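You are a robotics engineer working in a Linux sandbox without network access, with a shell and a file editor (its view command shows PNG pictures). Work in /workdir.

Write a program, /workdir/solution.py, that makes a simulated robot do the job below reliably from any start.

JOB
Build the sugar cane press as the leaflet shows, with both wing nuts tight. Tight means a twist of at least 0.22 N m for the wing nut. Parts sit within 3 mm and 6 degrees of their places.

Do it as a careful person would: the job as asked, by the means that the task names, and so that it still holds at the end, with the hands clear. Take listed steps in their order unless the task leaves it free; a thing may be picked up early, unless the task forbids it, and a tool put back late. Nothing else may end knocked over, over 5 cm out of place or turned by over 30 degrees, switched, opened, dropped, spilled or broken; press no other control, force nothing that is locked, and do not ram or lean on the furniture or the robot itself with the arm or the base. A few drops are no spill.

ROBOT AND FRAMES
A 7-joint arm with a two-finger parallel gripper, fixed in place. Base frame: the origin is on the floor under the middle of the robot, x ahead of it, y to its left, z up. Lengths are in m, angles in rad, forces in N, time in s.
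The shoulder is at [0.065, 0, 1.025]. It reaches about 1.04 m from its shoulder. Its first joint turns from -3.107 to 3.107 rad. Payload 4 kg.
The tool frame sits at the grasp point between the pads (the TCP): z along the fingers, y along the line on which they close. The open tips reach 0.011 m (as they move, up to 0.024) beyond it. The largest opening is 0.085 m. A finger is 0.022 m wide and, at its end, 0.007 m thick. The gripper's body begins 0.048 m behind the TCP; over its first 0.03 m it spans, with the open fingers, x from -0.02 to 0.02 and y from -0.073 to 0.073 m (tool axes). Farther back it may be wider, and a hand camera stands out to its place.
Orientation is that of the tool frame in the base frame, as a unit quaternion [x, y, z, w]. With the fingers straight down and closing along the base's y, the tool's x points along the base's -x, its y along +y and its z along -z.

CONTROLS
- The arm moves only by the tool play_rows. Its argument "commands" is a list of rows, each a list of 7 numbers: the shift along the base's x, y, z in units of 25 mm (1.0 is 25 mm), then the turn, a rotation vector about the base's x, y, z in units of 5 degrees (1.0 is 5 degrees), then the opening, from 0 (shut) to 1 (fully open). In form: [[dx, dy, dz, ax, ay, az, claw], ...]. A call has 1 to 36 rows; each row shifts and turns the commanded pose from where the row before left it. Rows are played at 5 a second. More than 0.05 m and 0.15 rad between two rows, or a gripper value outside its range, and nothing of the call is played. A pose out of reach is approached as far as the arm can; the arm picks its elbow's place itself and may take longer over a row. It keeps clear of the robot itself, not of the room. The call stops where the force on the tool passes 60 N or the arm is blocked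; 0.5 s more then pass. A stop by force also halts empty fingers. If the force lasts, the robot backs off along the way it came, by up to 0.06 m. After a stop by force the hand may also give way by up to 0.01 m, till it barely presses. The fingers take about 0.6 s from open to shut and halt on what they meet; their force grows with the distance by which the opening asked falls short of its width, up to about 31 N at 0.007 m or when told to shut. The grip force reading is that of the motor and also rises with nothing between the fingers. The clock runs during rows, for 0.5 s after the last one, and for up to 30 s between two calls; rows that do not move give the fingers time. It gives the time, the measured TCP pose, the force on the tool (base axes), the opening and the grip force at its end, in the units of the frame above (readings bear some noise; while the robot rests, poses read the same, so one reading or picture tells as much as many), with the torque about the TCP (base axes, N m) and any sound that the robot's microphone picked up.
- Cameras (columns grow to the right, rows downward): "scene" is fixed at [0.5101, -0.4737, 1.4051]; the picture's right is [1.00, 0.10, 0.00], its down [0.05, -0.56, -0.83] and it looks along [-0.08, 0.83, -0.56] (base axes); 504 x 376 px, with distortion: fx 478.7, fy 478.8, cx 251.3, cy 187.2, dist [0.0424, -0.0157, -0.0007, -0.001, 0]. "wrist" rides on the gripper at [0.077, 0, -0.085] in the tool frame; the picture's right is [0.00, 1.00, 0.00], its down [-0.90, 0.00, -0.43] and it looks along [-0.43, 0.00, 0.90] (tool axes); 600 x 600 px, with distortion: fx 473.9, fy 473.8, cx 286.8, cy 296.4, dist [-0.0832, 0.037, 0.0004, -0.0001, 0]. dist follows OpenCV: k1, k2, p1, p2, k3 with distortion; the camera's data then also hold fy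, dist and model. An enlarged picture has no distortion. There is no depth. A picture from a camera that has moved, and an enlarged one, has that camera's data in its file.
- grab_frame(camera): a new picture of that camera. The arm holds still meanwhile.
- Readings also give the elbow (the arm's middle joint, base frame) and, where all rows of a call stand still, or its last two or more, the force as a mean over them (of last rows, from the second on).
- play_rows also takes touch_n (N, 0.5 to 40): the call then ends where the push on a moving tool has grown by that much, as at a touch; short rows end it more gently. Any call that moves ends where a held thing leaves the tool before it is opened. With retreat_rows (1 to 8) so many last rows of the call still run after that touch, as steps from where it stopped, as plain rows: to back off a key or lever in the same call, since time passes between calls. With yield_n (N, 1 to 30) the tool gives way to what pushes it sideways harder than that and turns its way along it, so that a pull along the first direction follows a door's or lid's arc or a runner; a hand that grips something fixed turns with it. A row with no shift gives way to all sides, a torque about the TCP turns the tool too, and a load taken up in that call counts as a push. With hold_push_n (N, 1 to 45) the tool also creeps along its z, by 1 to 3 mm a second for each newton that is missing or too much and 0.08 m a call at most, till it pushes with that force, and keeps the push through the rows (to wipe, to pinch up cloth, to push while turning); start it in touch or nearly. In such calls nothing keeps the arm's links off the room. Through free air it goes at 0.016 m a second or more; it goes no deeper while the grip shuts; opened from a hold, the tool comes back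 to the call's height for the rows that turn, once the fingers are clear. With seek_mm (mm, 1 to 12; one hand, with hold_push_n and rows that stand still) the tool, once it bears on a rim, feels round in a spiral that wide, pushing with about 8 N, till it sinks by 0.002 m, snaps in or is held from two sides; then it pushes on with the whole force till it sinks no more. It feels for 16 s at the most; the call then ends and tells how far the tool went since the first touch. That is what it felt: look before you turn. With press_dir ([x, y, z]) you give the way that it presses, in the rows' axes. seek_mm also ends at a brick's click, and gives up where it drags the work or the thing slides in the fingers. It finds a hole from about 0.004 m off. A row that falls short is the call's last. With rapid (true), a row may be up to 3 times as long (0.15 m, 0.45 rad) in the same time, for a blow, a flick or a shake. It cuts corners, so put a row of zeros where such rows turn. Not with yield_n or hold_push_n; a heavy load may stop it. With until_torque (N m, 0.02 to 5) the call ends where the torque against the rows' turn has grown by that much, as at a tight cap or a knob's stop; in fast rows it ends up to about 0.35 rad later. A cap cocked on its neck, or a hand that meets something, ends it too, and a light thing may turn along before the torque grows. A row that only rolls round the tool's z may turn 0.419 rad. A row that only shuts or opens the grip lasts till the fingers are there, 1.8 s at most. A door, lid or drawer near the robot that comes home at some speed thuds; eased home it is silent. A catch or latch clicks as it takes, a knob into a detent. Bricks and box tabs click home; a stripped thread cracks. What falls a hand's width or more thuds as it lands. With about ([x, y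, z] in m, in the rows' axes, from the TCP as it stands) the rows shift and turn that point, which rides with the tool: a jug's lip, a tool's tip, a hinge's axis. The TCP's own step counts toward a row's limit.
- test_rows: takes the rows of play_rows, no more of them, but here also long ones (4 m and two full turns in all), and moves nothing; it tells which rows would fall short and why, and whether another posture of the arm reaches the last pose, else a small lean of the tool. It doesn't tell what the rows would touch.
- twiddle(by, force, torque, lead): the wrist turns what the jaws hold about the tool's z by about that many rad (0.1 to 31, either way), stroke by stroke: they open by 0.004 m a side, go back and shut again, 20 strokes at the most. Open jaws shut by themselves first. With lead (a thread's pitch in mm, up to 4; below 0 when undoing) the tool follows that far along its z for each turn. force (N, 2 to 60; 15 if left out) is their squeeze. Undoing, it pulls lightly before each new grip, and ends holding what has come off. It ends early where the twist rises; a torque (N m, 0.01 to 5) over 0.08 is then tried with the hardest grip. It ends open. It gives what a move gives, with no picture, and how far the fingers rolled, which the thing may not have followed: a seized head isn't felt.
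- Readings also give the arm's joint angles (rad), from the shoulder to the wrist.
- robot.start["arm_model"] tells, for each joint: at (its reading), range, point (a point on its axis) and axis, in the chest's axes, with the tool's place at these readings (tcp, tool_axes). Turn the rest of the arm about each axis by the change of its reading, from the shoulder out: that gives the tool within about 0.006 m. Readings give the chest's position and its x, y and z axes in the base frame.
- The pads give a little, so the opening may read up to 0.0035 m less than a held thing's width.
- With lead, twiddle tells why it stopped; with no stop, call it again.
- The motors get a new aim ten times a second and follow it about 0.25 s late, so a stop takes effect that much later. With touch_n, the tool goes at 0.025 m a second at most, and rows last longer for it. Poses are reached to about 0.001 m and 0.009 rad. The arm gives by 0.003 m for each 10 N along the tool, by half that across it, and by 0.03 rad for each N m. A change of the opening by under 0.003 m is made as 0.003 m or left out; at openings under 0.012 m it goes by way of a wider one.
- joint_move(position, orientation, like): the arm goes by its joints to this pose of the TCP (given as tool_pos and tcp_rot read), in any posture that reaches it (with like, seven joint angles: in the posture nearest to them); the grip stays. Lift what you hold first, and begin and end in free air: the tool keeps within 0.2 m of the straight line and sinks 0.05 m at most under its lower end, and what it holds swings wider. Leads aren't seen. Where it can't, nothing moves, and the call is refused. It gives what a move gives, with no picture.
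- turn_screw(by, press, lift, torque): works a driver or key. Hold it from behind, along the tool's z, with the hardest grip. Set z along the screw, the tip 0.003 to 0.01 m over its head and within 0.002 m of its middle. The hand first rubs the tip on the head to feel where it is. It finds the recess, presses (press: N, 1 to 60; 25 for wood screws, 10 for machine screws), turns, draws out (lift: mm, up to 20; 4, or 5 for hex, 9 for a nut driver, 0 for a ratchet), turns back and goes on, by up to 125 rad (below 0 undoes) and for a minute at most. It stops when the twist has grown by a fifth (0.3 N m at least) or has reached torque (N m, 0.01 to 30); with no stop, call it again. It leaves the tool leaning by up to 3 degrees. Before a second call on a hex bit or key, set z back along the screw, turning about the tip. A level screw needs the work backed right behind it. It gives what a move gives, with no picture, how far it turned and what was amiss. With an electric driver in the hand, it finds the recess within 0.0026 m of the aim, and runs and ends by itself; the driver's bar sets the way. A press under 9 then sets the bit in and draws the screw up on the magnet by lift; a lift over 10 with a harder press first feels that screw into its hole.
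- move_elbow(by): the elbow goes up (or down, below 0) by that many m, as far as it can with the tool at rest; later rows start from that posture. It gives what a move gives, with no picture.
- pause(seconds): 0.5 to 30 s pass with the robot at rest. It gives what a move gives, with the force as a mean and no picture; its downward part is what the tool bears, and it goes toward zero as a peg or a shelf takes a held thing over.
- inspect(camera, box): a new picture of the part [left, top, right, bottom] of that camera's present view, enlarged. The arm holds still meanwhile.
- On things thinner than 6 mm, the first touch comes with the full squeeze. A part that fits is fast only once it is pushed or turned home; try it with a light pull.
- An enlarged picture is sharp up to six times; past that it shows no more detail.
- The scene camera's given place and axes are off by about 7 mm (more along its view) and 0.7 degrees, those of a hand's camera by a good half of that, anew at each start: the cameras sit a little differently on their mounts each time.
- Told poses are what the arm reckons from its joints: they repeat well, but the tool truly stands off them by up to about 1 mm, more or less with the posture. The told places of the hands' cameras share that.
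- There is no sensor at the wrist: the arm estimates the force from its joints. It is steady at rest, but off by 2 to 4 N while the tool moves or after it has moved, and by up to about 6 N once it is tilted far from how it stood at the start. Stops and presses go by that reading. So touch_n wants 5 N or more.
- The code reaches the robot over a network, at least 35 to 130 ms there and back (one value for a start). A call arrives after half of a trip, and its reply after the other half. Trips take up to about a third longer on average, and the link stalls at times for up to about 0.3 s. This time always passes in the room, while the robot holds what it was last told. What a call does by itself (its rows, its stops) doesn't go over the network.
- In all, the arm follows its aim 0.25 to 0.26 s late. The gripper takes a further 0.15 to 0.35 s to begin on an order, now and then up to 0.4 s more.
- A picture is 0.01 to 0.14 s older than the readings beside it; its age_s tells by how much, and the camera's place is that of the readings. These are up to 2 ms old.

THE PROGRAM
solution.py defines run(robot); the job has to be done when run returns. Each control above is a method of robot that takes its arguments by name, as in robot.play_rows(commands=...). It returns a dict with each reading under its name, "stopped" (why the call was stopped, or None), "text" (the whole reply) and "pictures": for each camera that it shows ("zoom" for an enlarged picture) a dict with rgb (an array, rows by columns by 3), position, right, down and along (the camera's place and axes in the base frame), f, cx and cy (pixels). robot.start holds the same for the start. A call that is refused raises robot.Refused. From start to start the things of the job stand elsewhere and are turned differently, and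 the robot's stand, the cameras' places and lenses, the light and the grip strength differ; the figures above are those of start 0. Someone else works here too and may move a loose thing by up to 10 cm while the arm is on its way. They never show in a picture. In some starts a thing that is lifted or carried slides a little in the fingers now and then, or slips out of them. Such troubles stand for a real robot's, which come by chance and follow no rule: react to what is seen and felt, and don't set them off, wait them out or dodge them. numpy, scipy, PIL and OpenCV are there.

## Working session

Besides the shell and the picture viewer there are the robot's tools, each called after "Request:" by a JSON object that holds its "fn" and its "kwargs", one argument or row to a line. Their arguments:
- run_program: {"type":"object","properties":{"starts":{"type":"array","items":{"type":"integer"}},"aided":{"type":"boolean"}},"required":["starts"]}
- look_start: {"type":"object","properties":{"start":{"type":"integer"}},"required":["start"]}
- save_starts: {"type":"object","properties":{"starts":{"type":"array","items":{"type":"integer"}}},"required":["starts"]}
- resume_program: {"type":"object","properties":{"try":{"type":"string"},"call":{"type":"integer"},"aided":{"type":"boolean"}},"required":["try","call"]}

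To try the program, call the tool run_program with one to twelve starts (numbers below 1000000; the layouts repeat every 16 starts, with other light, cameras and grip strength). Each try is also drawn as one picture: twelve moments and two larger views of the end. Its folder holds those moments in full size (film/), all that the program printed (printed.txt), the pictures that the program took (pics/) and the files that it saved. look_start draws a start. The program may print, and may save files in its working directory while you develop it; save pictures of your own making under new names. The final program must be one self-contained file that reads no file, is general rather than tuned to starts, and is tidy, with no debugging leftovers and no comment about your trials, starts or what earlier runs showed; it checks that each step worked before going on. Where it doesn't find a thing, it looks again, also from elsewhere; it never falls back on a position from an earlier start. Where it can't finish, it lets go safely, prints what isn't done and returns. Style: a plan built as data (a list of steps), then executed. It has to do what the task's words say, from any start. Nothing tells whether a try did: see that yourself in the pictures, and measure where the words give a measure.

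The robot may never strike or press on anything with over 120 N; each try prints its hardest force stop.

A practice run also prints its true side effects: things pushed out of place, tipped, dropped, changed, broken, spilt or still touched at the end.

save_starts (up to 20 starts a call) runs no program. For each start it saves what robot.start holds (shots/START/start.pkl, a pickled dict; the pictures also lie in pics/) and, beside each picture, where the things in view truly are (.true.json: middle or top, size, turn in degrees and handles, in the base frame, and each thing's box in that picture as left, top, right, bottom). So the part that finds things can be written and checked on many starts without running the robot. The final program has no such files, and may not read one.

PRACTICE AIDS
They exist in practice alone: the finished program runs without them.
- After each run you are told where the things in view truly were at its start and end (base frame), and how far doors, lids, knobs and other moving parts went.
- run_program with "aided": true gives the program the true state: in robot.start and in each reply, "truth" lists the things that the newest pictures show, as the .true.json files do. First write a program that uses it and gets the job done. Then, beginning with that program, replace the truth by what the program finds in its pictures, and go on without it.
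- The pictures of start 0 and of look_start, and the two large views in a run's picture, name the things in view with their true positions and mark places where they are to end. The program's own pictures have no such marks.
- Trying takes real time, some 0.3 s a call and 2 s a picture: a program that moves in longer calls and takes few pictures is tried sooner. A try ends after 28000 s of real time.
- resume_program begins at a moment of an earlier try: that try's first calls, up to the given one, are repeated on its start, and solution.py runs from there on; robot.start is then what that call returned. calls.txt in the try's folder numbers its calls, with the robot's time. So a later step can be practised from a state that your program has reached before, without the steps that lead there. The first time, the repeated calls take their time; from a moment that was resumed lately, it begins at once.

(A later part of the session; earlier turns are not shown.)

```bash
cd /workdir && cat src/50_bench.py src/55_grips.py
```

```text
# ---------------------------------------------------------------- the bench, and ways across it
BOARD_THICKNESS = 0.012
SLACK = {"board": 0.6 * MM, "holders": 2 * MM, "leaflet": 8 * MM, "base": 0.5 * MM}


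class Bench:
    """What stands where on the table."""

    def __init__(self, board):
        self.board = board
        self.fixed = [board, Thing("holders", board.T)]
        self.loose, self.built, self.front = [], [], 0.25

    @property
    def top(self):
        return self.board.T[2, 3]

    @property
    def things(self):
        return self.fixed + self.built + self.loose

    def around(self, thing):
        """The things that could hide some of this one."""
        return [t for t in self.things if t is not thing and t is not self.board
                and norm(t.middle - thing.middle) < t.shape.radius + thing.shape.radius + 0.1]

    def room(self, points, need=0.0, enough=0.03):
        """How far the points keep from everything, beyond what they need; for several sets of points, one value each."""
        need = np.broadcast_to(need, points.shape[:-1])
        room = np.minimum(enough, points[..., 2] - need - (self.top - BOARD_THICKNESS) - SLACK["board"])
        low, high = points.reshape(-1, 3).min(0), points.reshape(-1, 3).max(0)
        for thing in self.things:
            if norm(thing.middle - np.clip(thing.middle, low, high)) < thing.shape.radius + need.max() + enough + 0.01:
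                extra = need + SLACK.get(thing.kind, 2 * MM if thing in self.loose else 0.5 * MM)
                own = apply(inv(thing.T), points)
                near = np.maximum(thing.shape.low - own, own - thing.shape.high).max(-1) - extra < room
                room[near] = np.minimum(room[near], thing.shape.distance(own[near]) - extra[near])
        return room.min(-1)

    def hand_room(self, T, gap, enough=0.03):
        points, need = hand_points(round(gap / MM))
        return self.room(apply(T, points), need, enough)

    @contextmanager
    def without(self, part):
        self.loose.remove(part)
        try:
            yield
        finally:
            self.loose.append(part)


def lean_and_heading(T):
    lean = swing(-UP, T[:3, 2])
    return rotvec(lean), yaw_of(lean.T @ T[:3, :3] @ DOWN)


def tool_pose(at, heading, lean=(0, 0, 0)):
    return pose(at, rot(lean) @ rz(heading) @ DOWN)


def crossing(arm, start, goal):
    """Poses from the start to the goal, turning whichever way keeps the last joint inside its range."""
    (lean0, heading0), (lean1, heading1) = lean_and_heading(start), lean_and_heading(goal)
    shift, ways = goal[:3, 3] - start[:3, 3], []
    for turn in wrap(heading1 - heading0) + np.array([0, -2, 2]) * np.pi:
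        n = int(max(norm(shift) / 0.036, np.hypot(turn, norm(lean1 - lean0)) / 0.125)) + 1
        way = [arm.within_reach(tool_pose(start[:3, 3] + s * shift, heading0 + s * turn, lean0 + s * (lean1 - lean0)))
               for s in np.linspace(0, 1, n + 1)]
        end = arm.q[6] + wrap(np.diff([arm.joints(T)[6] for T in [arm.T, *way]])).sum()
        ways.append((abs(end), way))
    return min(ways, key=lambda w: w[0])[1]


def column(arm, T, height):
    """Poses from this one straight up to that height, as far as the reach allows."""
    n = int(np.ceil((height - T[2, 3]) / 0.036))
    return [arm.within_reach(shifted(T, UP * (height - T[2, 3]) * i / n)) for i in range(1, n + 1)]


def route(arm, bench, goal, load=np.zeros((0, 3))):
    """The lowest way up, across and down to the goal that keeps the hand and its load clear."""
    start, best = arm.T, (-np.inf, None)
    points, need = hand_points(round(max(arm.gap, arm.asked_gap) / MM))
    points, need = np.r_[points[::2], load], np.r_[need[::2], np.zeros(len(load))]
    for height in max(start[2, 3], goal[2, 3]) + np.arange(0, 0.33, 0.03):
        up, down = column(arm, start, height), column(arm, goal, height)[::-1]
        way = up + crossing(arm, ([start] + up)[-1], (down + [goal])[0])[1:-1] + down
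        spare = 0.0
        for T in way:
            aside = min(norm((T - end)[:2, 3]) + 0.05 * norm(rotvec(T @ inv(end))) for end in (start, goal))
            wanted = min(0.025, 0.5 * aside - 0.004)
            spare = min(spare, bench.room(apply(T, points), need, wanted) - wanted)
        if spare > best[0]:
            best = spare, way + [goal]
        if spare >= 0:
            break
    return best[1]


# ---------------------------------------------------------------- choosing grips
class Site(NamedTuple):
    """Where the pads can pinch a part, in mm and degrees."""
    middle: tuple       # midway between the pads
    span: tuple         # from one pad to the other
    length: float       # of the lines of touch, along the part's axis
    depth: float        # how far the tips should pass the middle
    turns: tuple = ()   # at which it repeats round the axis; none for all round
    cost: float = 0.0


class Rest(NamedTuple):
    """A way in which a part lies on the board, in degrees."""
    tilt: float
    slack: float        # let go this far off it, the part still falls into it
    cost: float = 0.0
    turns: tuple = ()


# A part is fitted by its first site, with the hand along its axis.
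SITES = {
    "bush": [Site((0, 0, 15.6), (0, 30, 0), 8, 3), Site((0, 0, 5.5), (0, 20.8, 0), 9, 3, cost=0.5),
             Site((0, 9, 9.8), (0, 0, 19.6), 0, 4, cost=2)],
    "roller": [Site((0, 0, 119), (0, 9.6, 0), 17, 9, (0, 90, 180, 270)), Site((0, 0, 52), (0, 41, 0), 20, 10),
               Site((0, 0, 88), (0, 14, 0), 12, 6, cost=1)],
    "plate": [Site((0, 0, 6), (0, 68, 0), 12, 4, (0, 180))],
    "nut": [Site((0, 0, 17), (37.5, 0, 0), 7, 8.5, (0, 180)), Site((0, 0, 6), (0, 16.9, 0), 10, 3, cost=1),
            Site((0, 6.6, 6), (0, 0, 11.9), 0, 4, cost=0.5), Site((0, 0, 6), (0, 16.9, 11.9), 0, 4, cost=1.5),
            Site((0, 0, 0), (16.9, 0, 0), 0, 2, (0, 180), 2)],
    "gear": [Site((0, 0, 6), (0, 48.1, 0), 12, 3.5, tuple(np.arange(16) * 22.5 + 11.25))],
    "bar": [Site((0, 0, 25), (0, 18, 0), 10, 4, (0, 180))],
}
RESTS = {"bush": [Rest(0, 16), Rest(70, 20, 4)], "roller": [Rest(0, 0), Rest(90, 0, 5)], "plate": [Rest(0, 0)],
         "nut": [Rest(0, 35), Rest(90, 8, 10, (90, 270))], "gear": [Rest(0, 20)], "bar": [Rest(0, 0)]}
PLAYS = (6 * MM, 4.5 * MM, 3 * MM)
MOST_LEAN = 60 * DEG


class Grip(NamedTuple):
    """The tool's pose in a part's frame, the width between the pads and their play on each side when open."""
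    T: np.ndarray
    width: float
    play: float = PLAYS[-1]

    @property
    def opening(self):
        return min(OPEN, self.width + 2 * self.play)


def way_out(T):
    """The direction nearest to straight up in which the open fingers slide off a part."""
    return unit(UP - T[2, 1] * T[:3, 1])


def way_from_under(T):
    """The level shift that draws the lower finger out from under a part; none unless the hand lies on its side."""
    return -unit(T[:3, 2] * [1, 1, 0]) * 0.018 * (abs(T[2, 1]) > 0.45)


def grip_room(arm, bench, part_pose, grip):
    """The room that the hand has in coming to a part, shutting on it and leaving; below zero if it can't."""
    T = part_pose @ grip.T
    room = 0.01 if arm.reaches(T) and arm.reaches(shifted(T, way_out(T) * 0.015)) else -1.0
    for rise, gap in ((0, grip.opening), (0, grip.width), (0.012, grip.opening), (0.03, grip.opening)):
        if room >= 0:
            room = bench.hand_room(shifted(T, way_out(T) * rise), gap, room)
    return room


def spares(points, gap, play):
    """For each set of points in the tool frame: whether the hand keeps off them as it shuts by that play to that gap."""
    clear, (x, y, z) = True, np.moveaxis(points, -1, 0) / MM
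    y = np.abs(y)
    for n, (x0, x1, y0, y1, z0, z1) in enumerate(hand_boxes(gap)):
        if y1 > 0:
            m = 0.8 if n < 4 else 4
            clear &= ~((x > x0 - m) & (x < x1 + m) & (y > y0) & (y < y1 + play / MM) & (z > z0 - m) & (z < z1 + m)).any(-1)
    return clear


def rests(kind, T):
    """With the tool at this pose in a part's frame: the directions that could be up in putting it down, and their costs."""
    back, closing = -T[:3, 2], T[:3, 1]
    for rest in RESTS[kind]:
        for turn in np.array(rest.turns) * DEG if rest.turns else [np.arctan2(back[1], back[0])]:
            for share in (0, 0.5, 1) if rest.slack else (0,):
                up = rz(turn) @ ry(rest.tilt * DEG) @ UP
                up = swing(up, back, share * rest.slack * DEG) @ up
                if between(up, back) < MOST_LEAN:
                    yield 3 + rest.cost + 1.5 * share ** 2 + (between(up, back) / 0.7) ** 2 + 6 * (up @ closing) ** 2, up


class Pinch:
    """The hand, turned in one way, at a site of a part."""

    def __init__(self, arm, part, site, middle, span, R, fitting):
        self.part, self.site, self.middle, self.span, self.fitting = part, site, middle, span, fitting
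        self.width, self.effort = abs(span @ R[:, 1]), np.inf
        spot = apply(part.T, middle)
        T = part.T @ pose(middle + R[:, 2] * (site.depth * MM - fingertip(self.width)), R)
        leant = arm.leaning(T, spot, 0.017)
        self.T = inv(part.T) @ leant
        if arm.reaches(leant):
            q, lean, slope = arm.joints(leant), between(leant[:3, 2], -UP), np.arcsin(abs(leant[2, 1]))
            askew, lever = between(unit(span), R[:, 1]) + 3 * between(T[:3, 2], leant[:3, 2]), norm((spot - part.middle)[:2])
            self.effort = (site.cost + (lean / 0.7) ** 2 + (slope / 0.4) ** 2 + (askew / 0.4) ** 2 + lever / 0.012
                           + 0.08 * abs(q[6] - arm.q[6]) + 0.03 * q[6] ** 2)

    def best_grip(self, arm, bench, up):
        """The best place for the pads, with its cost; up is as in rests, or None for fitting the part."""
        grid = product((0,), np.arange(-5.6, 0.1, 0.7)) if up is None else product(range(-8, 9, 2), np.arange(-5.6, 10, 0.7))
        shifts = np.array([(aside, 0, deeper) for aside, deeper in grid]) * MM
        touches = [self.middle + self.span * side + UP * self.site.length * MM * along
                   for side in (0.5, -0.5) for along in (-0.4, 0, 0.4)]
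        touches = apply(inv(self.T), touches) - shifts[:, None]
        inside = np.minimum(11 * MM - np.abs(touches[..., 0]), fingertip(self.width) - touches[..., 2])
        cover = np.clip(inside / (4 * MM), 0, 1).reshape(-1, 2, 3).mean(2).min(1)
        points, need = hand_points(round(self.width / MM), 4)
        hands, body = apply(self.T, points + shifts[:, None]), self.part.shape.points
        good, drop = cover > 0.4, np.zeros(len(shifts))
        if up is not None:
            drop = np.maximum((body @ up).min() - (hands @ up - need).min(1) + 1.5 * MM, 0)
            good &= drop < 1.5 * MM
        good[good] = spares(apply(inv(self.T), body) - shifts[good, None], self.width + 1.8 * MM, PLAYS[0])
        if good.any():
            room = bench.room(apply(self.part.T, hands[good]), need, 2 * MM)
            costs = (3 * (1 - cover) + norm(shifts, axis=1) / 0.025 + drop / (2 * MM))[good] + 0.8 * (1 - room / (2 * MM))
            for i in [i for i in np.argsort(costs) if room[i] >= 0][:4]:
                for play in PLAYS:
                    grip = Grip(self.T @ pose(shifts[good][i]), self.width, play)
                    T = self.part.T @ grip.T
                    passed = np.array([apply(inv(shifted(T, way_out(T) * d)), self.part.points) for d in (0.008, 0.018, 0.035)])
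                    if grip_room(arm, bench, self.part.T, grip) >= 0 and spares(passed, grip.opening - 3 * MM, 3 * MM).all():
                        return costs[i] + (PLAYS[0] - play) / (6 * MM), grip
        return np.inf, None


def pinches(arm, part):
    """The ways in which the hand might pinch the part as it lies."""
    up = part.T[2, :3]
    for site in SITES[part.kind]:
        turns = np.array(site.turns) * DEG if site.turns else np.arctan2(up[1], up[0]) + np.arange(0, 360, 15) * DEG
        for turn, sign in product(turns, (1, -1) if site.span[2] else (1,)):
            middle, span = rz(turn) @ site.middle * MM, rz(turn) @ site.span * sign * MM
            slope = abs(between(up, unit(span)) - np.pi / 2)
            for skew in np.arange(0, min(slope, 25 * DEG) + 4 * DEG, 8 * DEG) if site.turns or site.span[2] else (0,):
                y = swing(unit(span), unit(span - up * (up @ span)), skew) @ unit(span)
                x = unit(np.cross(UP if abs(y[2]) < 0.5 else up, y))
                for pitch in np.arange(-180, 180, 7.5) * DEG if slope - skew < 33 * DEG else ():
                    R = np.c_[x, y, np.cross(x, y)] @ ry(pitch)
                    fitting = site is SITES[part.kind][0] and pitch == skew == 0
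                    if between(R[:, 2], -up) < MOST_LEAN and (fitting or slope - skew < 18 * DEG):
                        yield Pinch(arm, part, site, middle, span, R, fitting)


def seating(arm, bench, kind, seat, grip):
    """Of the seat's alike turns, the one that suits this grip best; None if none does."""
    folds, options, best = SHAPES[kind].folds or 24, [], (np.inf, None)
    for k in range(folds):
        S = seat @ pose(R=rz(2 * np.pi * k / folds))
        q = arm.joints(S @ grip.T)
        options.append((0.1 * abs(q[6] - arm.q[6]) + 0.1 * q[6] ** 2, k, S))
    for cost, _, S in sorted(options):
        if cost < best[0] - 0.1:
            leant = arm.leaning(S @ grip.T, S[:3, 3], 0.017) @ inv(grip.T)
            room = grip_room(arm, bench, leant, grip._replace(play=PLAYS[-1]))
            if room >= 0:
                sides = apply(S @ grip.T, [[0, side * (grip.width / 2 + 0.012), 0] for side in (1, -1)])
                best = min(best, (cost + 1 - bench.room(sides, enough=0.015) / 0.015, S), key=lambda option: option[0])
    return best[1]


def free_spots(arm, bench, near):
    """Places on the board, with what each costs: the roomy ones within easy reach first."""
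    grid = np.stack(np.meshgrid(np.arange(-0.39, 0.4, 0.02), np.arange(-0.125, 0.13, 0.018), 0), -1).reshape(-1, 3)
    spots = apply(bench.board.T, grid)
    floor, funnel = (np.concatenate([np.c_[circle(r, n=16), np.full(16, z)] for r, z in rings]) for rings in
                     ([(0.02, 0.011), (0.04, 0.011)], [(0.012, 0.032), (0.02, 0.06), (0.04, 0.09), (0.05, 0.13)]))
    room = np.minimum(bench.room(spots[:, None] + funnel), 3 * bench.room(spots[:, None] + floor))
    reach = norm((spots - arm.shoulder)[:, :2], axis=1)
    cost = 2 - room / 0.015 + (np.maximum(np.abs(reach - 0.49) - 0.09, 0) / 0.06) ** 2 + 2 * norm(spots - near, axis=1)
    return [(cost[i], spots[i]) for i in np.argsort(cost)[:90]]


def resting(arm, bench, kind, grip, up, spots):
    """Where on the board to put down a part held by this grip, with that side up; None if there is no place."""
    body, options, grip = SHAPES[kind].points, [], grip._replace(play=PLAYS[-1])
    points, need = hand_points(round(grip.opening / MM), 4)
    rest = pose(-UP * (body @ up).min(), swing(up, UP))
    hand = rest @ grip.T
    points, need = np.r_[points, points + way_from_under(hand) @ hand[:3, :3]], np.r_[need, need]
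    for (cost, spot), heading in product(spots, np.arange(0, 360, 20) * DEG):
        P = pose(spot, rz(heading)) @ rest
        if arm.reaches(P @ grip.T):
            q = arm.joints(P @ grip.T)
            radial = abs(P[:2, 2] @ unit((spot - arm.shoulder)[:2]))
            options.append((cost + 0.1 * abs(q[6] - arm.q[6]) + 0.05 * q[6] ** 2 + 0.5 * (q[5] - 1.1) ** 2 + radial, P))
    if not options:
        return None
    costs, poses = map(np.array, zip(*options))
    hands, bodies = apply_each(poses @ grip.T, points), apply_each(poses, body[::len(body) // 100])
    for raised in (hands, bodies):
        raised[..., 2] = np.maximum(raised[..., 2], bench.top + 0.011)
    room = np.minimum(bench.room(hands, need, 0.01), bench.room(bodies, enough=0.01)) - 3 * MM
    order = [i for i in np.argsort(costs - room / 0.004) if room[i] >= 0]
    return next((poses[i] for i in order[:20] if grip_room(arm, bench, shifted(poses[i], UP * 5 * MM), grip) >= 0), None)


def plan_taking(arm, bench, part, seat):
    """A grip for the part, and the side to turn up in putting it down for a better one (None to fit it at once)."""
    ways = [(pinch.effort + cost, pinch, up) for pinch in pinches(arm, part) if pinch.effort < np.inf
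            for cost, up in [*rests(part.kind, pinch.T), *[(0, None)] * int(pinch.fitting)]]
    queue, placeless = [(way[0], n, None) for n, way in enumerate(ways)], Counter()
    heapify(queue)
    with bench.without(part):
        while queue:
            cost, n, grip = heappop(queue)
            _, pinch, up = ways[n]
            if grip is None:
                extra, grip = pinch.best_grip(arm, bench, up)
                if grip:
                    heappush(queue, (cost + 0.7 * extra, n, grip))
            elif up is None:
                if seating(arm, bench, part.kind, seat, grip) is not None:
                    return grip, None
            else:
                lean = tuple(np.round(4 * up @ grip.T[:3, :2]))
                if placeless[lean] < 3 and resting(arm, bench, part.kind, grip, up, free_spots(arm, bench, part.middle)) is not None:
                    return grip, up
                placeless[lean] += 1
    return None
```

```bash
cd /workdir && cat src/60_scout.py
```

```text
# ---------------------------------------------------------------- finding things
USUAL_TABLE_HEIGHT = 0.75


def sample(image, pixels):
    """The picture's values at these pixels, zero outside it."""
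    flat = np.clip(pixels, -9, 9999).astype(np.float32).reshape(-1, pixels.shape[-2], 2)
    return cv2.remap(image.astype(np.float32), flat, None, cv2.INTER_LINEAR).reshape(pixels.shape[:-1])


def straightened(picture):
    K = np.array([[picture["f"], 0, picture["cx"]], [0, picture["f"], picture["cy"]], [0, 0, 1]])
    return View(dict(picture, rgb=cv2.undistort(picture["rgb"], K, np.array(picture["dist"]))), Camera())


def find_board(views, height=USUAL_TABLE_HEIGHT):
    """The rectangle of the board's size, within reach, that holds the most green; None if it holds little."""
    cell, best = 0.0065, (0.0, None)
    size = np.round((SHAPES["board"].high - SHAPES["board"].low)[:2] / cell).astype(int)
    line = np.arange(-1.1, 1.1, cell)
    grid = np.stack([*np.meshgrid(line, line), np.full((len(line), len(line)), height)], -1)
    green = np.max([sample(np.isin(v.colours, (GREEN, GREENISH)), v.project(grid)) for v in views], 0)
    for yaw in np.arange(0, 180, 1.0) * DEG:
        share = cv2.blur(sample(green, ((grid @ rz(yaw).T)[..., :2] - line[0]) / cell), tuple(size.tolist()))
        at = np.unravel_index(share.argmax(), share.shape)
        if share[at] > best[0]:
            best = share[at], pose(rz(yaw) @ grid[at], rz(yaw + np.pi * (grid[at][1] < 0)))
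    return fit(Thing("board", best[1]), views, (12, 8, 5), sure=RESTING) if best[0] > 0.4 else None


def find_leaflet(board, views):
    """The bright sheet that leans behind the board; None if there is none."""
    sheet = SHAPES["leaflet"].solids[0]
    rim = along_loop(sheet.loops[0], 0.035)[0]
    inward = 0.013 * unit(sheet.loops[0].mean(0) - rim)
    rings = [apply(sheet.frame, np.c_[rim + side * inward, np.zeros(len(rim))]) for side in (1, -1)]
    places = np.stack(np.meshgrid(np.arange(-0.6, 0.6, 0.014), np.arange(0.15, 0.45, 0.012), -BOARD_THICKNESS), -1)
    places, bright, best = places.reshape(-1, 1, 3), [chroma(v.rgb)[2] for v in views], (0.12, None)
    for yaw in np.arange(-30, 31, 4) * DEG:
        marks = 0
        for view, image in zip(views, bright):
            inner, outer = (view.project(apply(board.T, places + ring @ rz(yaw).T)) for ring in rings)
            step = np.clip(sample(image, inner) - sample(image, outer), -0.2, 0.5)
            marks = marks + (step * view.shows(outer) * sample(view.colours == GREY, inner)).mean(1)
        if marks.max() > best[0]:
            best = marks.max(), board.T @ pose(places[marks.argmax(), 0], rz(yaw))
    return None if best[1] is None else fit(Thing("leaflet", best[1]), views, (16, 10), sure=RESTING)


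def find_table_edge(board, views):
    """How far in front of the board's middle the table ends."""
    reach = np.arange(0.185, 0.45, 0.002)
    grid = apply(board.T, np.stack(np.meshgrid(np.linspace(-0.4, 0.4, 40), -reach, -BOARD_THICKNESS), -1)[:, :, 0])
    wood = np.sum([sample(v.colours == WOOD, v.project(grid)).sum(1) for v in views], 0)
    return reach[np.argmax(np.r_[wood[:-1] < 0.5 * wood[:5].max(), True])]


# For each kind: its colours, the main one first, and how it may lie, as (tilts, count of yaws, spins) in degrees.
COLOURS = {"base": (RED, GREY), "plate": (RED,), "bar": (RED, WOOD), "bush": (BRASS,), "gear": (GREY,),
           "roller": (GREY, GREENISH), "nut": (GREY, GREENISH)}
STEADY_TILTS = {"bush": (0, 68, 90, 180), "roller": (0, 90), "gear": (0, 180), "nut": (0, 90, 125), "bar": (0, 90)}
STANCES = {
    "base": [((0,), 60, (0,))],
    "plate": [((0,), 60, (0,))],
    "bar": [((0, 90), 60, (0,))],
    "bush": [((0, 180), 1, (0,)), ((25, 45, 68, 90, 115, 150), 18, (0,))],
    "roller": [((0,), 1, (0, 30, 60)), ((15, 30, 45, 60, 75, 90, 105), 40, (0,))],
    "gear": [((0,), 1, (0, 6, 11, 17)), ((15, 28, 45, 65), 15, (0, 7.5, 15))],
    "nut": [((0, 180), 1, range(0, 180, 12)), ((25, 50, 72, 90, 110, 130), 24, (0, 22, -22, 55, -55, 90))],
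}


@lru_cache(None)
def stances(kind):
    """The rotations in which such a thing is looked for, and the height of its middle in each."""
    shape = SHAPES[kind]
    turns = np.array([rz(2 * np.pi * k / yaws) @ rx(tilt * DEG) @ rz(spin * DEG) for tilts, yaws, spins in STANCES[kind]
                      for tilt in tilts for k in range(yaws) for spin in spins])
    return turns, ((shape.middle - shape.points) @ turns[:, 2].T).max(0)


@lru_cache(None)
def sketch(kind, side):
    """Some edges that such a thing shows to that side, measured from its middle."""
    shape = SHAPES[kind]
    eye = shape.middle + 0.4 * unit(np.array(side, float))
    p, t = shape.lines(eye)
    shown = np.flatnonzero(~shape.hides(p, eye) & (np.abs((t * unit(p - eye)).sum(1)) < 0.9))
    shown = shown[np.linspace(0, len(shown) - 1, 110).astype(int)]
    return p[shown] - shape.middle, t[shown]


def guesses(view, kind, pixel, ground, count):
    """The poses near that pixel in which the picture's edges look most like such a thing."""
    shape, window, bins = SHAPES[kind], 13, 8
    gx, gy, shrink = view.slopes(shape.radius / 20 / view.pixel_size(view.on_plane(pixel, ground + 0.02)))
    angles = np.arange(bins) * np.pi / bins
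    maps = np.array([edge_strength(gx, gy, np.cos(a), np.sin(a))[0] for a in angles])
    tinted = cv2.warpAffine(np.isin(view.colours, COLOURS[kind]).astype(np.float32), np.eye(2, 3) / shrink, gx.shape[1::-1])
    maps = (maps - 0.5 * maps.mean(0) + 0.3) * cv2.dilate(cv2.blur(tinted, (2, 2)), np.ones((3, 3)))
    pad, side = 4 * window, 2 * window + 1
    tiles = np.lib.stride_tricks.sliding_window_view(np.pad(maps, [(0, 0), (pad, pad), (pad, pad)]), (side, side), (1, 2))
    found = []
    for R, height in zip(*stances(kind)):
        middle = view.on_plane(pixel, ground + height)
        p, t = sketch(kind, tuple(np.round(5 * unit(view.eye - middle) @ R).astype(int)))
        at, normal = view.normals(middle + p @ R.T, t @ R.T)
        x, y = np.clip(np.round(at / shrink).astype(int) + pad - window, 0, np.array(tiles.shape[2:0:-1]) - 1).T
        marks = tiles[np.round(np.arctan2(normal[:, 1], normal[:, 0]) * bins / np.pi).astype(int) % bins, y, x].mean(0)
        shift = (np.array(np.unravel_index(marks.argmax(), marks.shape))[::-1] - window) * shrink
        found.append((marks.max(), pose(view.on_plane(pixel + shift, ground + height) - R @ shape.middle, R)))
    found.sort(key=lambda guess: -guess[0])
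    chosen = []
    for _, T in found[:12 * count]:
        if len(chosen) < count and all(norm(rotvec(T @ inv(other))) > 20 * DEG for other in chosen):
            chosen.append(T)
    return chosen


def filling(view, thing, others):
    """How well its colour fills the thing's outline and stays out of a band round it, and the share of it in sight."""
    at = view.project(thing.points)
    cell = thing.shape.radius / 24 / view.pixel_size(thing.middle)
    grid = np.stack(np.meshgrid(*[np.arange(a - 4 * cell, b + 4 * cell, cell)[:150] for a, b in zip(at.min(0), at.max(0))]), -1)
    pixels, low = grid.reshape(-1, 2), thing.middle[2] - thing.shape.radius
    own = view.covered(pixels, [thing], low).reshape(grid.shape[:2]).astype(np.uint8)
    band = cv2.dilate(own, np.ones((7, 7))) > cv2.dilate(own, np.ones((3, 3)))
    own, band, shown = own.ravel() > 0, band.ravel(), view.shows(pixels)
    blockers = [t for t in [view.hand, *others] if t is not None]
    alike = [t for t in others if COLOURS[thing.kind][0] in COLOURS.get(t.kind, ())]
    seen = own & shown & ~view.covered(pixels, blockers, thing.middle[2])
    band &= shown & ~view.covered(pixels, blockers[:1] + alike, low)
    if not seen.any():
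        return 0.0, 0.0
    colour = view.colours[tuple(np.clip(pixels.astype(int)[:, ::-1], 0, np.array(view.colours.shape) - 1).T)]
    spilt = (colour[band] == COLOURS[thing.kind][0]).sum() / max(band.sum(), 1)
    return np.isin(colour[seen], COLOURS[thing.kind]).mean() - 0.6 * spilt, seen.sum() / own.sum()


def likeness(view, thing, others=()):
    """From 0 to 1: how well the picture bears out a fitted thing, by its edges and its colour."""
    fill, shown = filling(view, thing, others)
    return thing.score * max(fill, 0.01) * min(1, shown / 0.6)


def search(views, kind, pixel, ground, others, also=()):
    """The best pose for such a thing near that pixel of the first view; its merit is 0.3 or more if it is real."""
    r = SHAPES[kind].radius / MM
    sure = FREE if len(views) > 1 else LEVEL if r > 80 else SINGLE_VIEW
    found = [fit(Thing(kind, T), views, (r / 5, r / 10), others, sure)
             for T in [*also, *guesses(views[0], kind, pixel, ground, 7)]]
    found = sorted(found, key=lambda thing: -thing.score)[:3]
    for thing in found:
        fit(thing, views, (min(r / 10, 4), min(r / 16, 2)), others, sure)
        steady = min(abs(tilt_of(thing.T) / DEG - tilt) for tilt in STEADY_TILTS.get(kind, (0,))) < 7
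        edge_on = kind == "gear" and abs(unit(views[0].eye - thing.middle) @ thing.T[:3, 2]) < 0.4
        thing.merit = likeness(views[0], thing, others) * (0 if edge_on else 1 if steady else 0.8)
    return max(found, key=lambda thing: thing.merit)


def aimed(arm, point, direction, distance, heading):
    """The tool's pose from which the hand camera sees the point along about that direction."""
    level, eye = rz(heading) @ DOWN, point - distance * direction
    for _ in range(5):
        R = swing(level @ arm.mount[:3, 2], unit(point - eye)) @ level
        T = arm.within_reach(pose(eye - R @ arm.mount[:3, 3], R))
        eye = (T @ arm.mount)[:3, 3]
    return T


def vantage(arm, bench, point, direction, distance):
    """The handiest pose for looking at the point along that direction, or None."""
    direction, options = unit(np.array(direction, float)), []
    for heading in np.arange(0, 360, 20) * DEG:
        T = aimed(arm, point, direction, distance, heading)
        if arm.reaches(T):
            q, astray = arm.joints(T), norm((T @ arm.mount)[:3, 3] - point + distance * direction)
            options.append((20 * astray + 0.25 * abs(q[6] - arm.q[6]) + 0.1 * q[6] ** 2 + (q[5] - 1.1) ** 2
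                            + tilt_of(T @ pose(R=DOWN)) ** 2, T))
    options.sort(key=lambda option: option[0])
    return next((T for _, T in options if bench.hand_room(T, OPEN) > 0.02), None)


def sharpen(thing, views, others):
    """Fits the thing closely in each of the turns in which it looks nearly the same, and keeps the best."""
    r, best = thing.shape.radius / MM, []
    for turn in LOOKALIKES.get(thing.kind, (0,)):
        best.append(fit(Thing(thing.kind, thing.T @ pose(R=rz(turn * DEG))), views, (min(r / 10, 3), 1.2), others))
    best = max(best, key=lambda option: option.score)
    flip = pose(UP * 2 * thing.shape.middle[2], ry(np.pi)) if thing.kind in ("gear", "plate") and best.T[2, 2] < 0 else pose()
    thing.T, thing.score = best.T @ flip, best.score


REAL, CERTAIN = 0.22, 0.32
LOOKALIKES = {"gear": (0, 22.5, 45, 67.5), "plate": (0, 180), "base": (0, 180), "roller": (0, 30, 60)}
BASE_FEET = 0.0055
# Where to look for parts: a point on the board and the slant of the line of sight, both in the board's axes.
STATIONS = [((-0.36, 0.03), (0, 0.2)), ((0, 0.03), (0, 0.2)), ((0.36, 0.03), (0, 0.2)), ((0.3, 0.03), (0.5, 0.1)),
            ((0.03, 0.03), (-0.5, 0.15)), ((-0.3, 0.03), (-0.4, 0.1))]
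FURTHER_STATIONS = [((x, y), (slant * side, 0.25)) for y, slant in ((-0.16, 0.55), (0.14, 0.3)) for side in (1, -1)
                    for x in (-0.48 * side, -0.22 * side, 0.05 * side, 0.32 * side)]


class Scout:
    """Keeps the bench up to date from the hand camera's pictures."""

    def __init__(self, arm):
        self.arm, self.bench, self.phantoms = arm, None, []

    @property
    def base(self):
        return self.bench.built[0]

    def go(self, T):
        """Takes the empty hand to a pose, righting the elbow on the way whenever it has drifted aside."""
        arm, way = self.arm, route(self.arm, self.bench, T)
        for i in range(0, len(way), 12):
            if arm.follow(*way[i:i + 12]):
                raise Trouble("the hand was stopped on its way")
            drifted = abs(arm.q[2]) > 0.35 or arm.q[2] > 0.15 and max(arm.q[0], arm.joints(T)[0]) > MAST[0][1]
            if drifted and self.bench.hand_room(arm.T, OPEN, 0.07) > 0.06:
                arm.jump(arm.T)

    def visit(self, stations):
        """Goes to each of the stations that can be reached."""
        for at, slant in stations:
            board = self.bench.board.T
            T = vantage(self.arm, self.bench, apply(board, [*at, 0]), board[:3, :3] @ [*slant, -1], 0.47)
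            if T is not None:
                far = abs(wrap(self.arm.joints(T)[0] - self.arm.q[0])) > 0.7 and self.arm.T[2, 3] > self.bench.top + 0.34
                if not (far and self.arm.jump(T)):
                    self.go(T)
                yield

    def find_bench(self):
        """Finds the board and the leaflet roughly, with the scene camera or else with the hand's."""
        arm = self.arm
        T = turned(arm.T, rz(min(MAST[0][0] - arm.joints(arm.T)[0], 0)), arm.shoulder)
        arm.jump(shifted(T, UP * (USUAL_TABLE_HEIGHT + 0.37 - T[2, 3])))
        views = [straightened(arm.robot.start["pictures"]["scene"])]
        board = find_board(views)
        for azimuth in np.array([60, 20, -20, -60]) * DEG if board is None else ():
            if arm.jump(tool_pose(arm.shoulder + rz(azimuth) @ [0.45, 0, 0.2], azimuth + np.pi / 2)):
                views.append(arm.look())
                board = find_board(views[1:])
        if board is None:
            raise Trouble("the board is not in sight")
        self.bench = Bench(board)
        self.bench.fixed += filter(None, [find_leaflet(board, views)])
        return views[0]

    def circle_base(self):
        """Pictures of the base from five sides."""
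        arm, middle = self.arm, self.base.middle
        azimuth = np.arctan2(*(middle - arm.shoulder)[1::-1])
        for heading, pitch, side in ((50, -20, 1), (110, 10, -1), (180, 35, 1), (250, 10, 1), (310, -20, -1)):
            R = rz(azimuth + heading * DEG) @ ry(pitch * DEG) @ DOWN
            T = arm.within_reach(pose(middle + R @ ([0, side * 0.06, 0] - apply(arm.mount, [0, 0, 0.32])), R))
            if self.bench.hand_room(T, OPEN) > 0.01:
                self.go(T)
                yield arm.look(middle, 0.15)

    def get_bearings(self):
        """Finds the base, learns from it how the hand camera sits, and then places the board and the leaflet well."""
        scene, views, arm = self.find_bench(), [], self.arm
        for _ in self.visit(STATIONS + FURTHER_STATIONS):
            if not views:
                arm.camera.balance(arm.look())
            views.append(self.scan((RED,)))
            if self.bench.built and len(views) > 2:
                break
        else:
            raise Trouble("the base is not in sight")
        base = self.base
        calibrate(arm.camera, base, list(self.circle_base()))
        board = find_board(views, base.T[2, 3] - BASE_FEET) or self.bench.board
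        leaflet = find_leaflet(board, views + [scene])
        self.bench = Bench(board)
        self.bench.fixed += filter(None, [leaflet])
        self.bench.built, self.bench.front = [base], find_table_edge(board, views)

    def carry_press(self, T):
        change = T @ inv(self.base.T)
        for thing in self.bench.built:
            thing.T = change @ thing.T

    def track_base(self, view, held=()):
        """Moves the press to where the picture shows it, if that is close by; tells whether it is."""
        seen = fit(Thing("base", self.base.T), [view], (4, 2, 0.8), [*held, *self.bench.around(self.base)], RESTING)
        if seen.score > 0.4:
            self.carry_press(seen.T)
        return seen.score > 0.4

    def refind_base(self, view, held=()):
        """Looks for the press farther from where it stood."""
        was = self.base.T
        found = search([view], "base", view.project(self.base.middle), was[2, 3], list(held))
        self.carry_press(pose([*found.T[:2, 3], was[2, 3]], rz(yaw_of(was) + wrap(yaw_of(found.T) - yaw_of(was), np.pi))))
        if not self.track_base(view, held):
            self.carry_press(was)

    def watch_base(self, view):
        """Checks that the press still stands where it did, if the picture has it well in sight."""
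        base, others = self.base, self.bench.around(self.base)
        if view.shows(view.project(base.points)).mean() > 0.6 and filling(view, base, [])[1] > 0.5:
            seen = fit(Thing("base", base.T), [view], (4, 2), others, RESTING)
            if seen.score < 0.3 or norm(seen.middle - base.middle) > 3 * MM:
                self.refind_base(view)

    def look_down_at(self, point):
        T = vantage(self.arm, self.bench, point, [*(0.2 * unit((point - self.arm.shoulder)[:2])), -1], 0.36)
        if T is not None:
            self.go(T)
            self.scan()

    def survey(self, wanted):
        """Looks over the table, from more places if not all the wanted kinds turn up."""
        for n, _ in enumerate(self.visit(STATIONS + FURTHER_STATIONS)):
            self.scan()
            if n > 1:
                for doubtful in [t for t in self.bench.loose if t.merit < CERTAIN]:
                    with suppress(Trouble):
                        self.study(doubtful)
                if not Counter(wanted) - Counter(t.kind for t in self.bench.loose if t.merit >= CERTAIN):
                    break

    def close_in(self, thing):
        """Brings the camera to where it has a clear, near view of the thing."""
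        arm, options, others = self.arm, [], self.bench.around(thing)
        distance, points = 0.22 + 0.8 * thing.shape.radius, thing.points[::7]
        for azimuth in np.arange(0, 360, 45) * DEG:
            T = vantage(arm, self.bench, thing.middle, rz(azimuth) @ [0.45, 0, -1], distance)
            if T is not None:
                eye = (T @ arm.mount)[:3, 3]
                hidden = np.any([np.zeros(len(points))] + [t.hides(points, eye) for t in others], 0).mean()
                astray, q7 = abs(norm(eye - thing.middle) - distance), arm.joints(T)[6]
                options.append((5 * hidden + 10 * astray + 0.1 * abs(q7 - arm.q[6]) + tilt_of(T @ pose(R=DOWN)), azimuth, T))
        if not options:
            raise Trouble(f"there is no way to look at the {thing.kind}")
        self.go(min(options)[2])

    def look_closely(self, thing):
        """Enlarged pictures of the thing from either side of where the hand is."""
        arm, start, views = self.arm, self.arm.T, []
        for side in (-1, 1):
            shifts = (arm.within_reach(shifted(start, start[:3, 1] * side * d)) for d in (0.075, 0.05, 0.025))
            self.go(next((T for T in shifts if self.bench.hand_room(T, OPEN) > 0.015), start))
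            views.append(arm.look(thing.middle, 1.3 * thing.shape.radius + 0.008))
        return views

    def study(self, part):
        """Finds out exactly how a loose part lies; returns it, or what has been found in its place."""
        bench, middle, kind = self.bench, part.middle, part.kind
        self.close_in(part)
        self.scan()
        part = min((t for t in bench.loose if t.kind == kind), key=lambda t: norm(t.middle - middle), default=None)
        if part is None or norm(part.middle - middle) > 0.03:
            raise Trouble(f"the {kind} is not where it was seen")
        views, others = self.look_closely(part), bench.around(part)
        found = search(views, kind, views[0].project(part.middle), part.points[:, 2].min(), others, [part.T])
        sharpen(found, views, others)
        if found.merit < 0.8 * REAL or found.score < CERTAIN:
            bench.loose.remove(part)
            self.phantoms.append(middle)
            raise Trouble(f"what looked like a {kind} is none")
        part.T, part.score, part.merit = found.T, found.score, max(found.merit, CERTAIN)
        self.settle(part, part.middle + UP, 2.5 * MM)
        return part

    def ground_at(self, view, pixel):
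        """The height of whatever fixed or built thing lies behind this pixel."""
        ray = view.on_plane(pixel, self.bench.top + np.arange(40, -1, -1)[:, None] * 0.004)
        hit = np.min([t.distance(ray) for t in [self.bench.board] + self.bench.built], 0) < 2 * MM
        return ray[hit.argmax(), 2] if hit.any() else self.bench.top - BOARD_THICKNESS

    def settle(self, thing, eye, most):
        """Slides a thing along the line from the eye till it rests on the board or table, if it is that near to it."""
        points = thing.points
        on_board = self.bench.board.distance(points * [1, 1, 0] + UP * self.bench.board.middle[2]) < -0.5 * MM
        above = (points[:, 2] - self.bench.top + BOARD_THICKNESS * ~on_board).min()
        if -BOARD_THICKNESS - 2 * MM < above < most and thing.shape.radius < 0.08:
            ray = thing.middle - eye
            thing.T = shifted(thing.T, -ray * above / ray[2])

    def unexplained(self, view, colour):
        """Where on the table the picture, at half its size, has that colour and no known thing to account for it."""
        colours, bench = view.colours[::2, ::2], self.bench
        pixels = 2 * np.stack(np.meshgrid(*map(np.arange, colours.shape[::-1])), -1)
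        table = bench.top - BOARD_THICKNESS
        x, y, _ = np.moveaxis(apply(inv(bench.board.T), view.on_plane(pixels, table)), -1, 0)
        mask = (colours == colour) & (np.abs(x) < 0.75) & (y < 0.5) & (y > (4 if colour == GREY else -40) * MM - bench.front)
        if colour == GREY:
            top = cv2.morphologyEx(np.isin(colours, (GREEN, WOOD)).astype(np.uint8), cv2.MORPH_OPEN, np.ones((5, 5)))
            if top.any():
                cv2.fillConvexPoly(top, cv2.convexHull(cv2.findNonZero(top)), 1)
            mask &= cv2.erode(top, np.ones((3, 3))) > 0
        left = mask.astype(np.uint8)
        for things, margin in (([t for t in bench.things if colour in COLOURS.get(t.kind, ())], 3),
                               ([view.hand] + [t for t in bench.fixed if t.kind == "leaflet"], 11)):
            known = np.zeros(mask.shape, np.uint8)
            known[mask] = view.covered(pixels[mask], things, table - MM)
            left[cv2.dilate(known, np.ones((margin, margin))) > 0] = 0
        return left

    def identify(self, view, pixel, kinds):
        """The thing of one of these kinds that lies at this pixel, or None."""
        ground, found = self.ground_at(view, pixel), []
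        for kind in kinds:
            radius = SHAPES[kind].radius
            at = view.on_plane(pixel, ground + min(radius / 2, 0.03))
            close = view if radius > 0.08 else self.arm.look(at, 1.7 * radius)
            others = [t for t in self.bench.things if t is not self.bench.board and norm(t.middle - at) < t.shape.radius + 0.1]
            thing = search([close], kind, close.project(at), ground, others)
            self.settle(thing, close.eye, BOARD_THICKNESS + 2 * MM)
            twins = [t for t in others if t.kind in COLOURS and t.distance(thing.points).min() < -4 * MM]
            doubted = any(norm(thing.middle - place) < 0.02 for place in self.phantoms)
            if thing.merit > (CERTAIN if doubted else REAL) and not twins:
                found.append(thing)
                if thing.merit > 2 * REAL:
                    break
        return max(found, key=lambda thing: thing.merit, default=None)

    def kinds_for(self, colour, area):
        """What a patch of that colour and area (mm^2) could be, the likeliest first."""
        if colour == RED:
            known = {t.kind for t in self.bench.things}
            kinds = ("base", "plate") if area > 12000 else ("plate", "bar", "base") if area > 5000 else ("bar", "plate")
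            return [kind for kind in kinds if kind not in known and area > 1200]
        if colour == BRASS:
            return ["bush"] if area > 120 else []
        return ["gear", "roller"] if area > 1100 else ["nut", "gear", "roller"] if area > 500 else ["nut"] * int(area > 60)

    def still_there(self, thing):
        view, others = self.arm.look(thing.middle, 1.7 * thing.shape.radius), self.bench.around(thing)
        seen = fit(Thing(thing.kind, thing.T), [view], (4, 2), others, STEADY)
        return seen.score * filling(view, seen, others)[0] > 0.7 * REAL and norm(seen.middle - thing.middle) < 5 * MM

    def scan(self, colours=(RED, BRASS, GREY)):
        """Forgets loose things that are no longer where they were, and adds those that are new in sight."""
        view, bench = self.arm.look(), self.bench
        if bench.built and len(colours) > 1:
            self.watch_base(view)
        for thing in list(bench.loose):
            if view.shows(view.project(thing.middle)):
                fill, shown = filling(view, thing, bench.around(thing))
                if shown > 0.5 and fill < 0.6 and not self.still_there(thing):
                    bench.loose.remove(thing)
        for colour in colours:
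            tried, mask = np.zeros(view.colours[::2, ::2].shape, np.uint8), self.unexplained(view, colour)
            for _ in range(25):
                blobs = cv2.morphologyEx(mask * (1 - tried), cv2.MORPH_OPEN, np.ones((2, 2)))
                blobs = cv2.morphologyEx(blobs, cv2.MORPH_CLOSE, np.ones((3, 3)))
                count, labels, stats, middles = cv2.connectedComponentsWithStats(blobs)
                if count == 1:
                    break
                k = 1 + stats[1:, 4].argmax()
                cell = 2 * view.pixel_size(view.on_plane(2 * middles[k], bench.top)) / MM
                spots = np.argwhere(labels == k)[:, ::-1]
                span = {RED: 150, BRASS: 18, GREY: 35}[colour] / cell
                for _ in range(6):
                    centre = spots[norm(spots - middles[k], axis=1).argmin()]
                    middles[k] = spots[norm(spots - centre, axis=1) < span].mean(0)
                kinds = self.kinds_for(colour, stats[k, 4] * cell ** 2)
                thing = self.identify(view, 2 * middles[k], kinds)
                if thing:
                    (bench.built if thing.kind == "base" else bench.loose).append(thing)
                    mask = self.unexplained(view, colour)
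                else:
                    tried[tuple(spots[norm(spots - middles[k], axis=1) < 1.3 * span].T[::-1])] = 1
        return view
```

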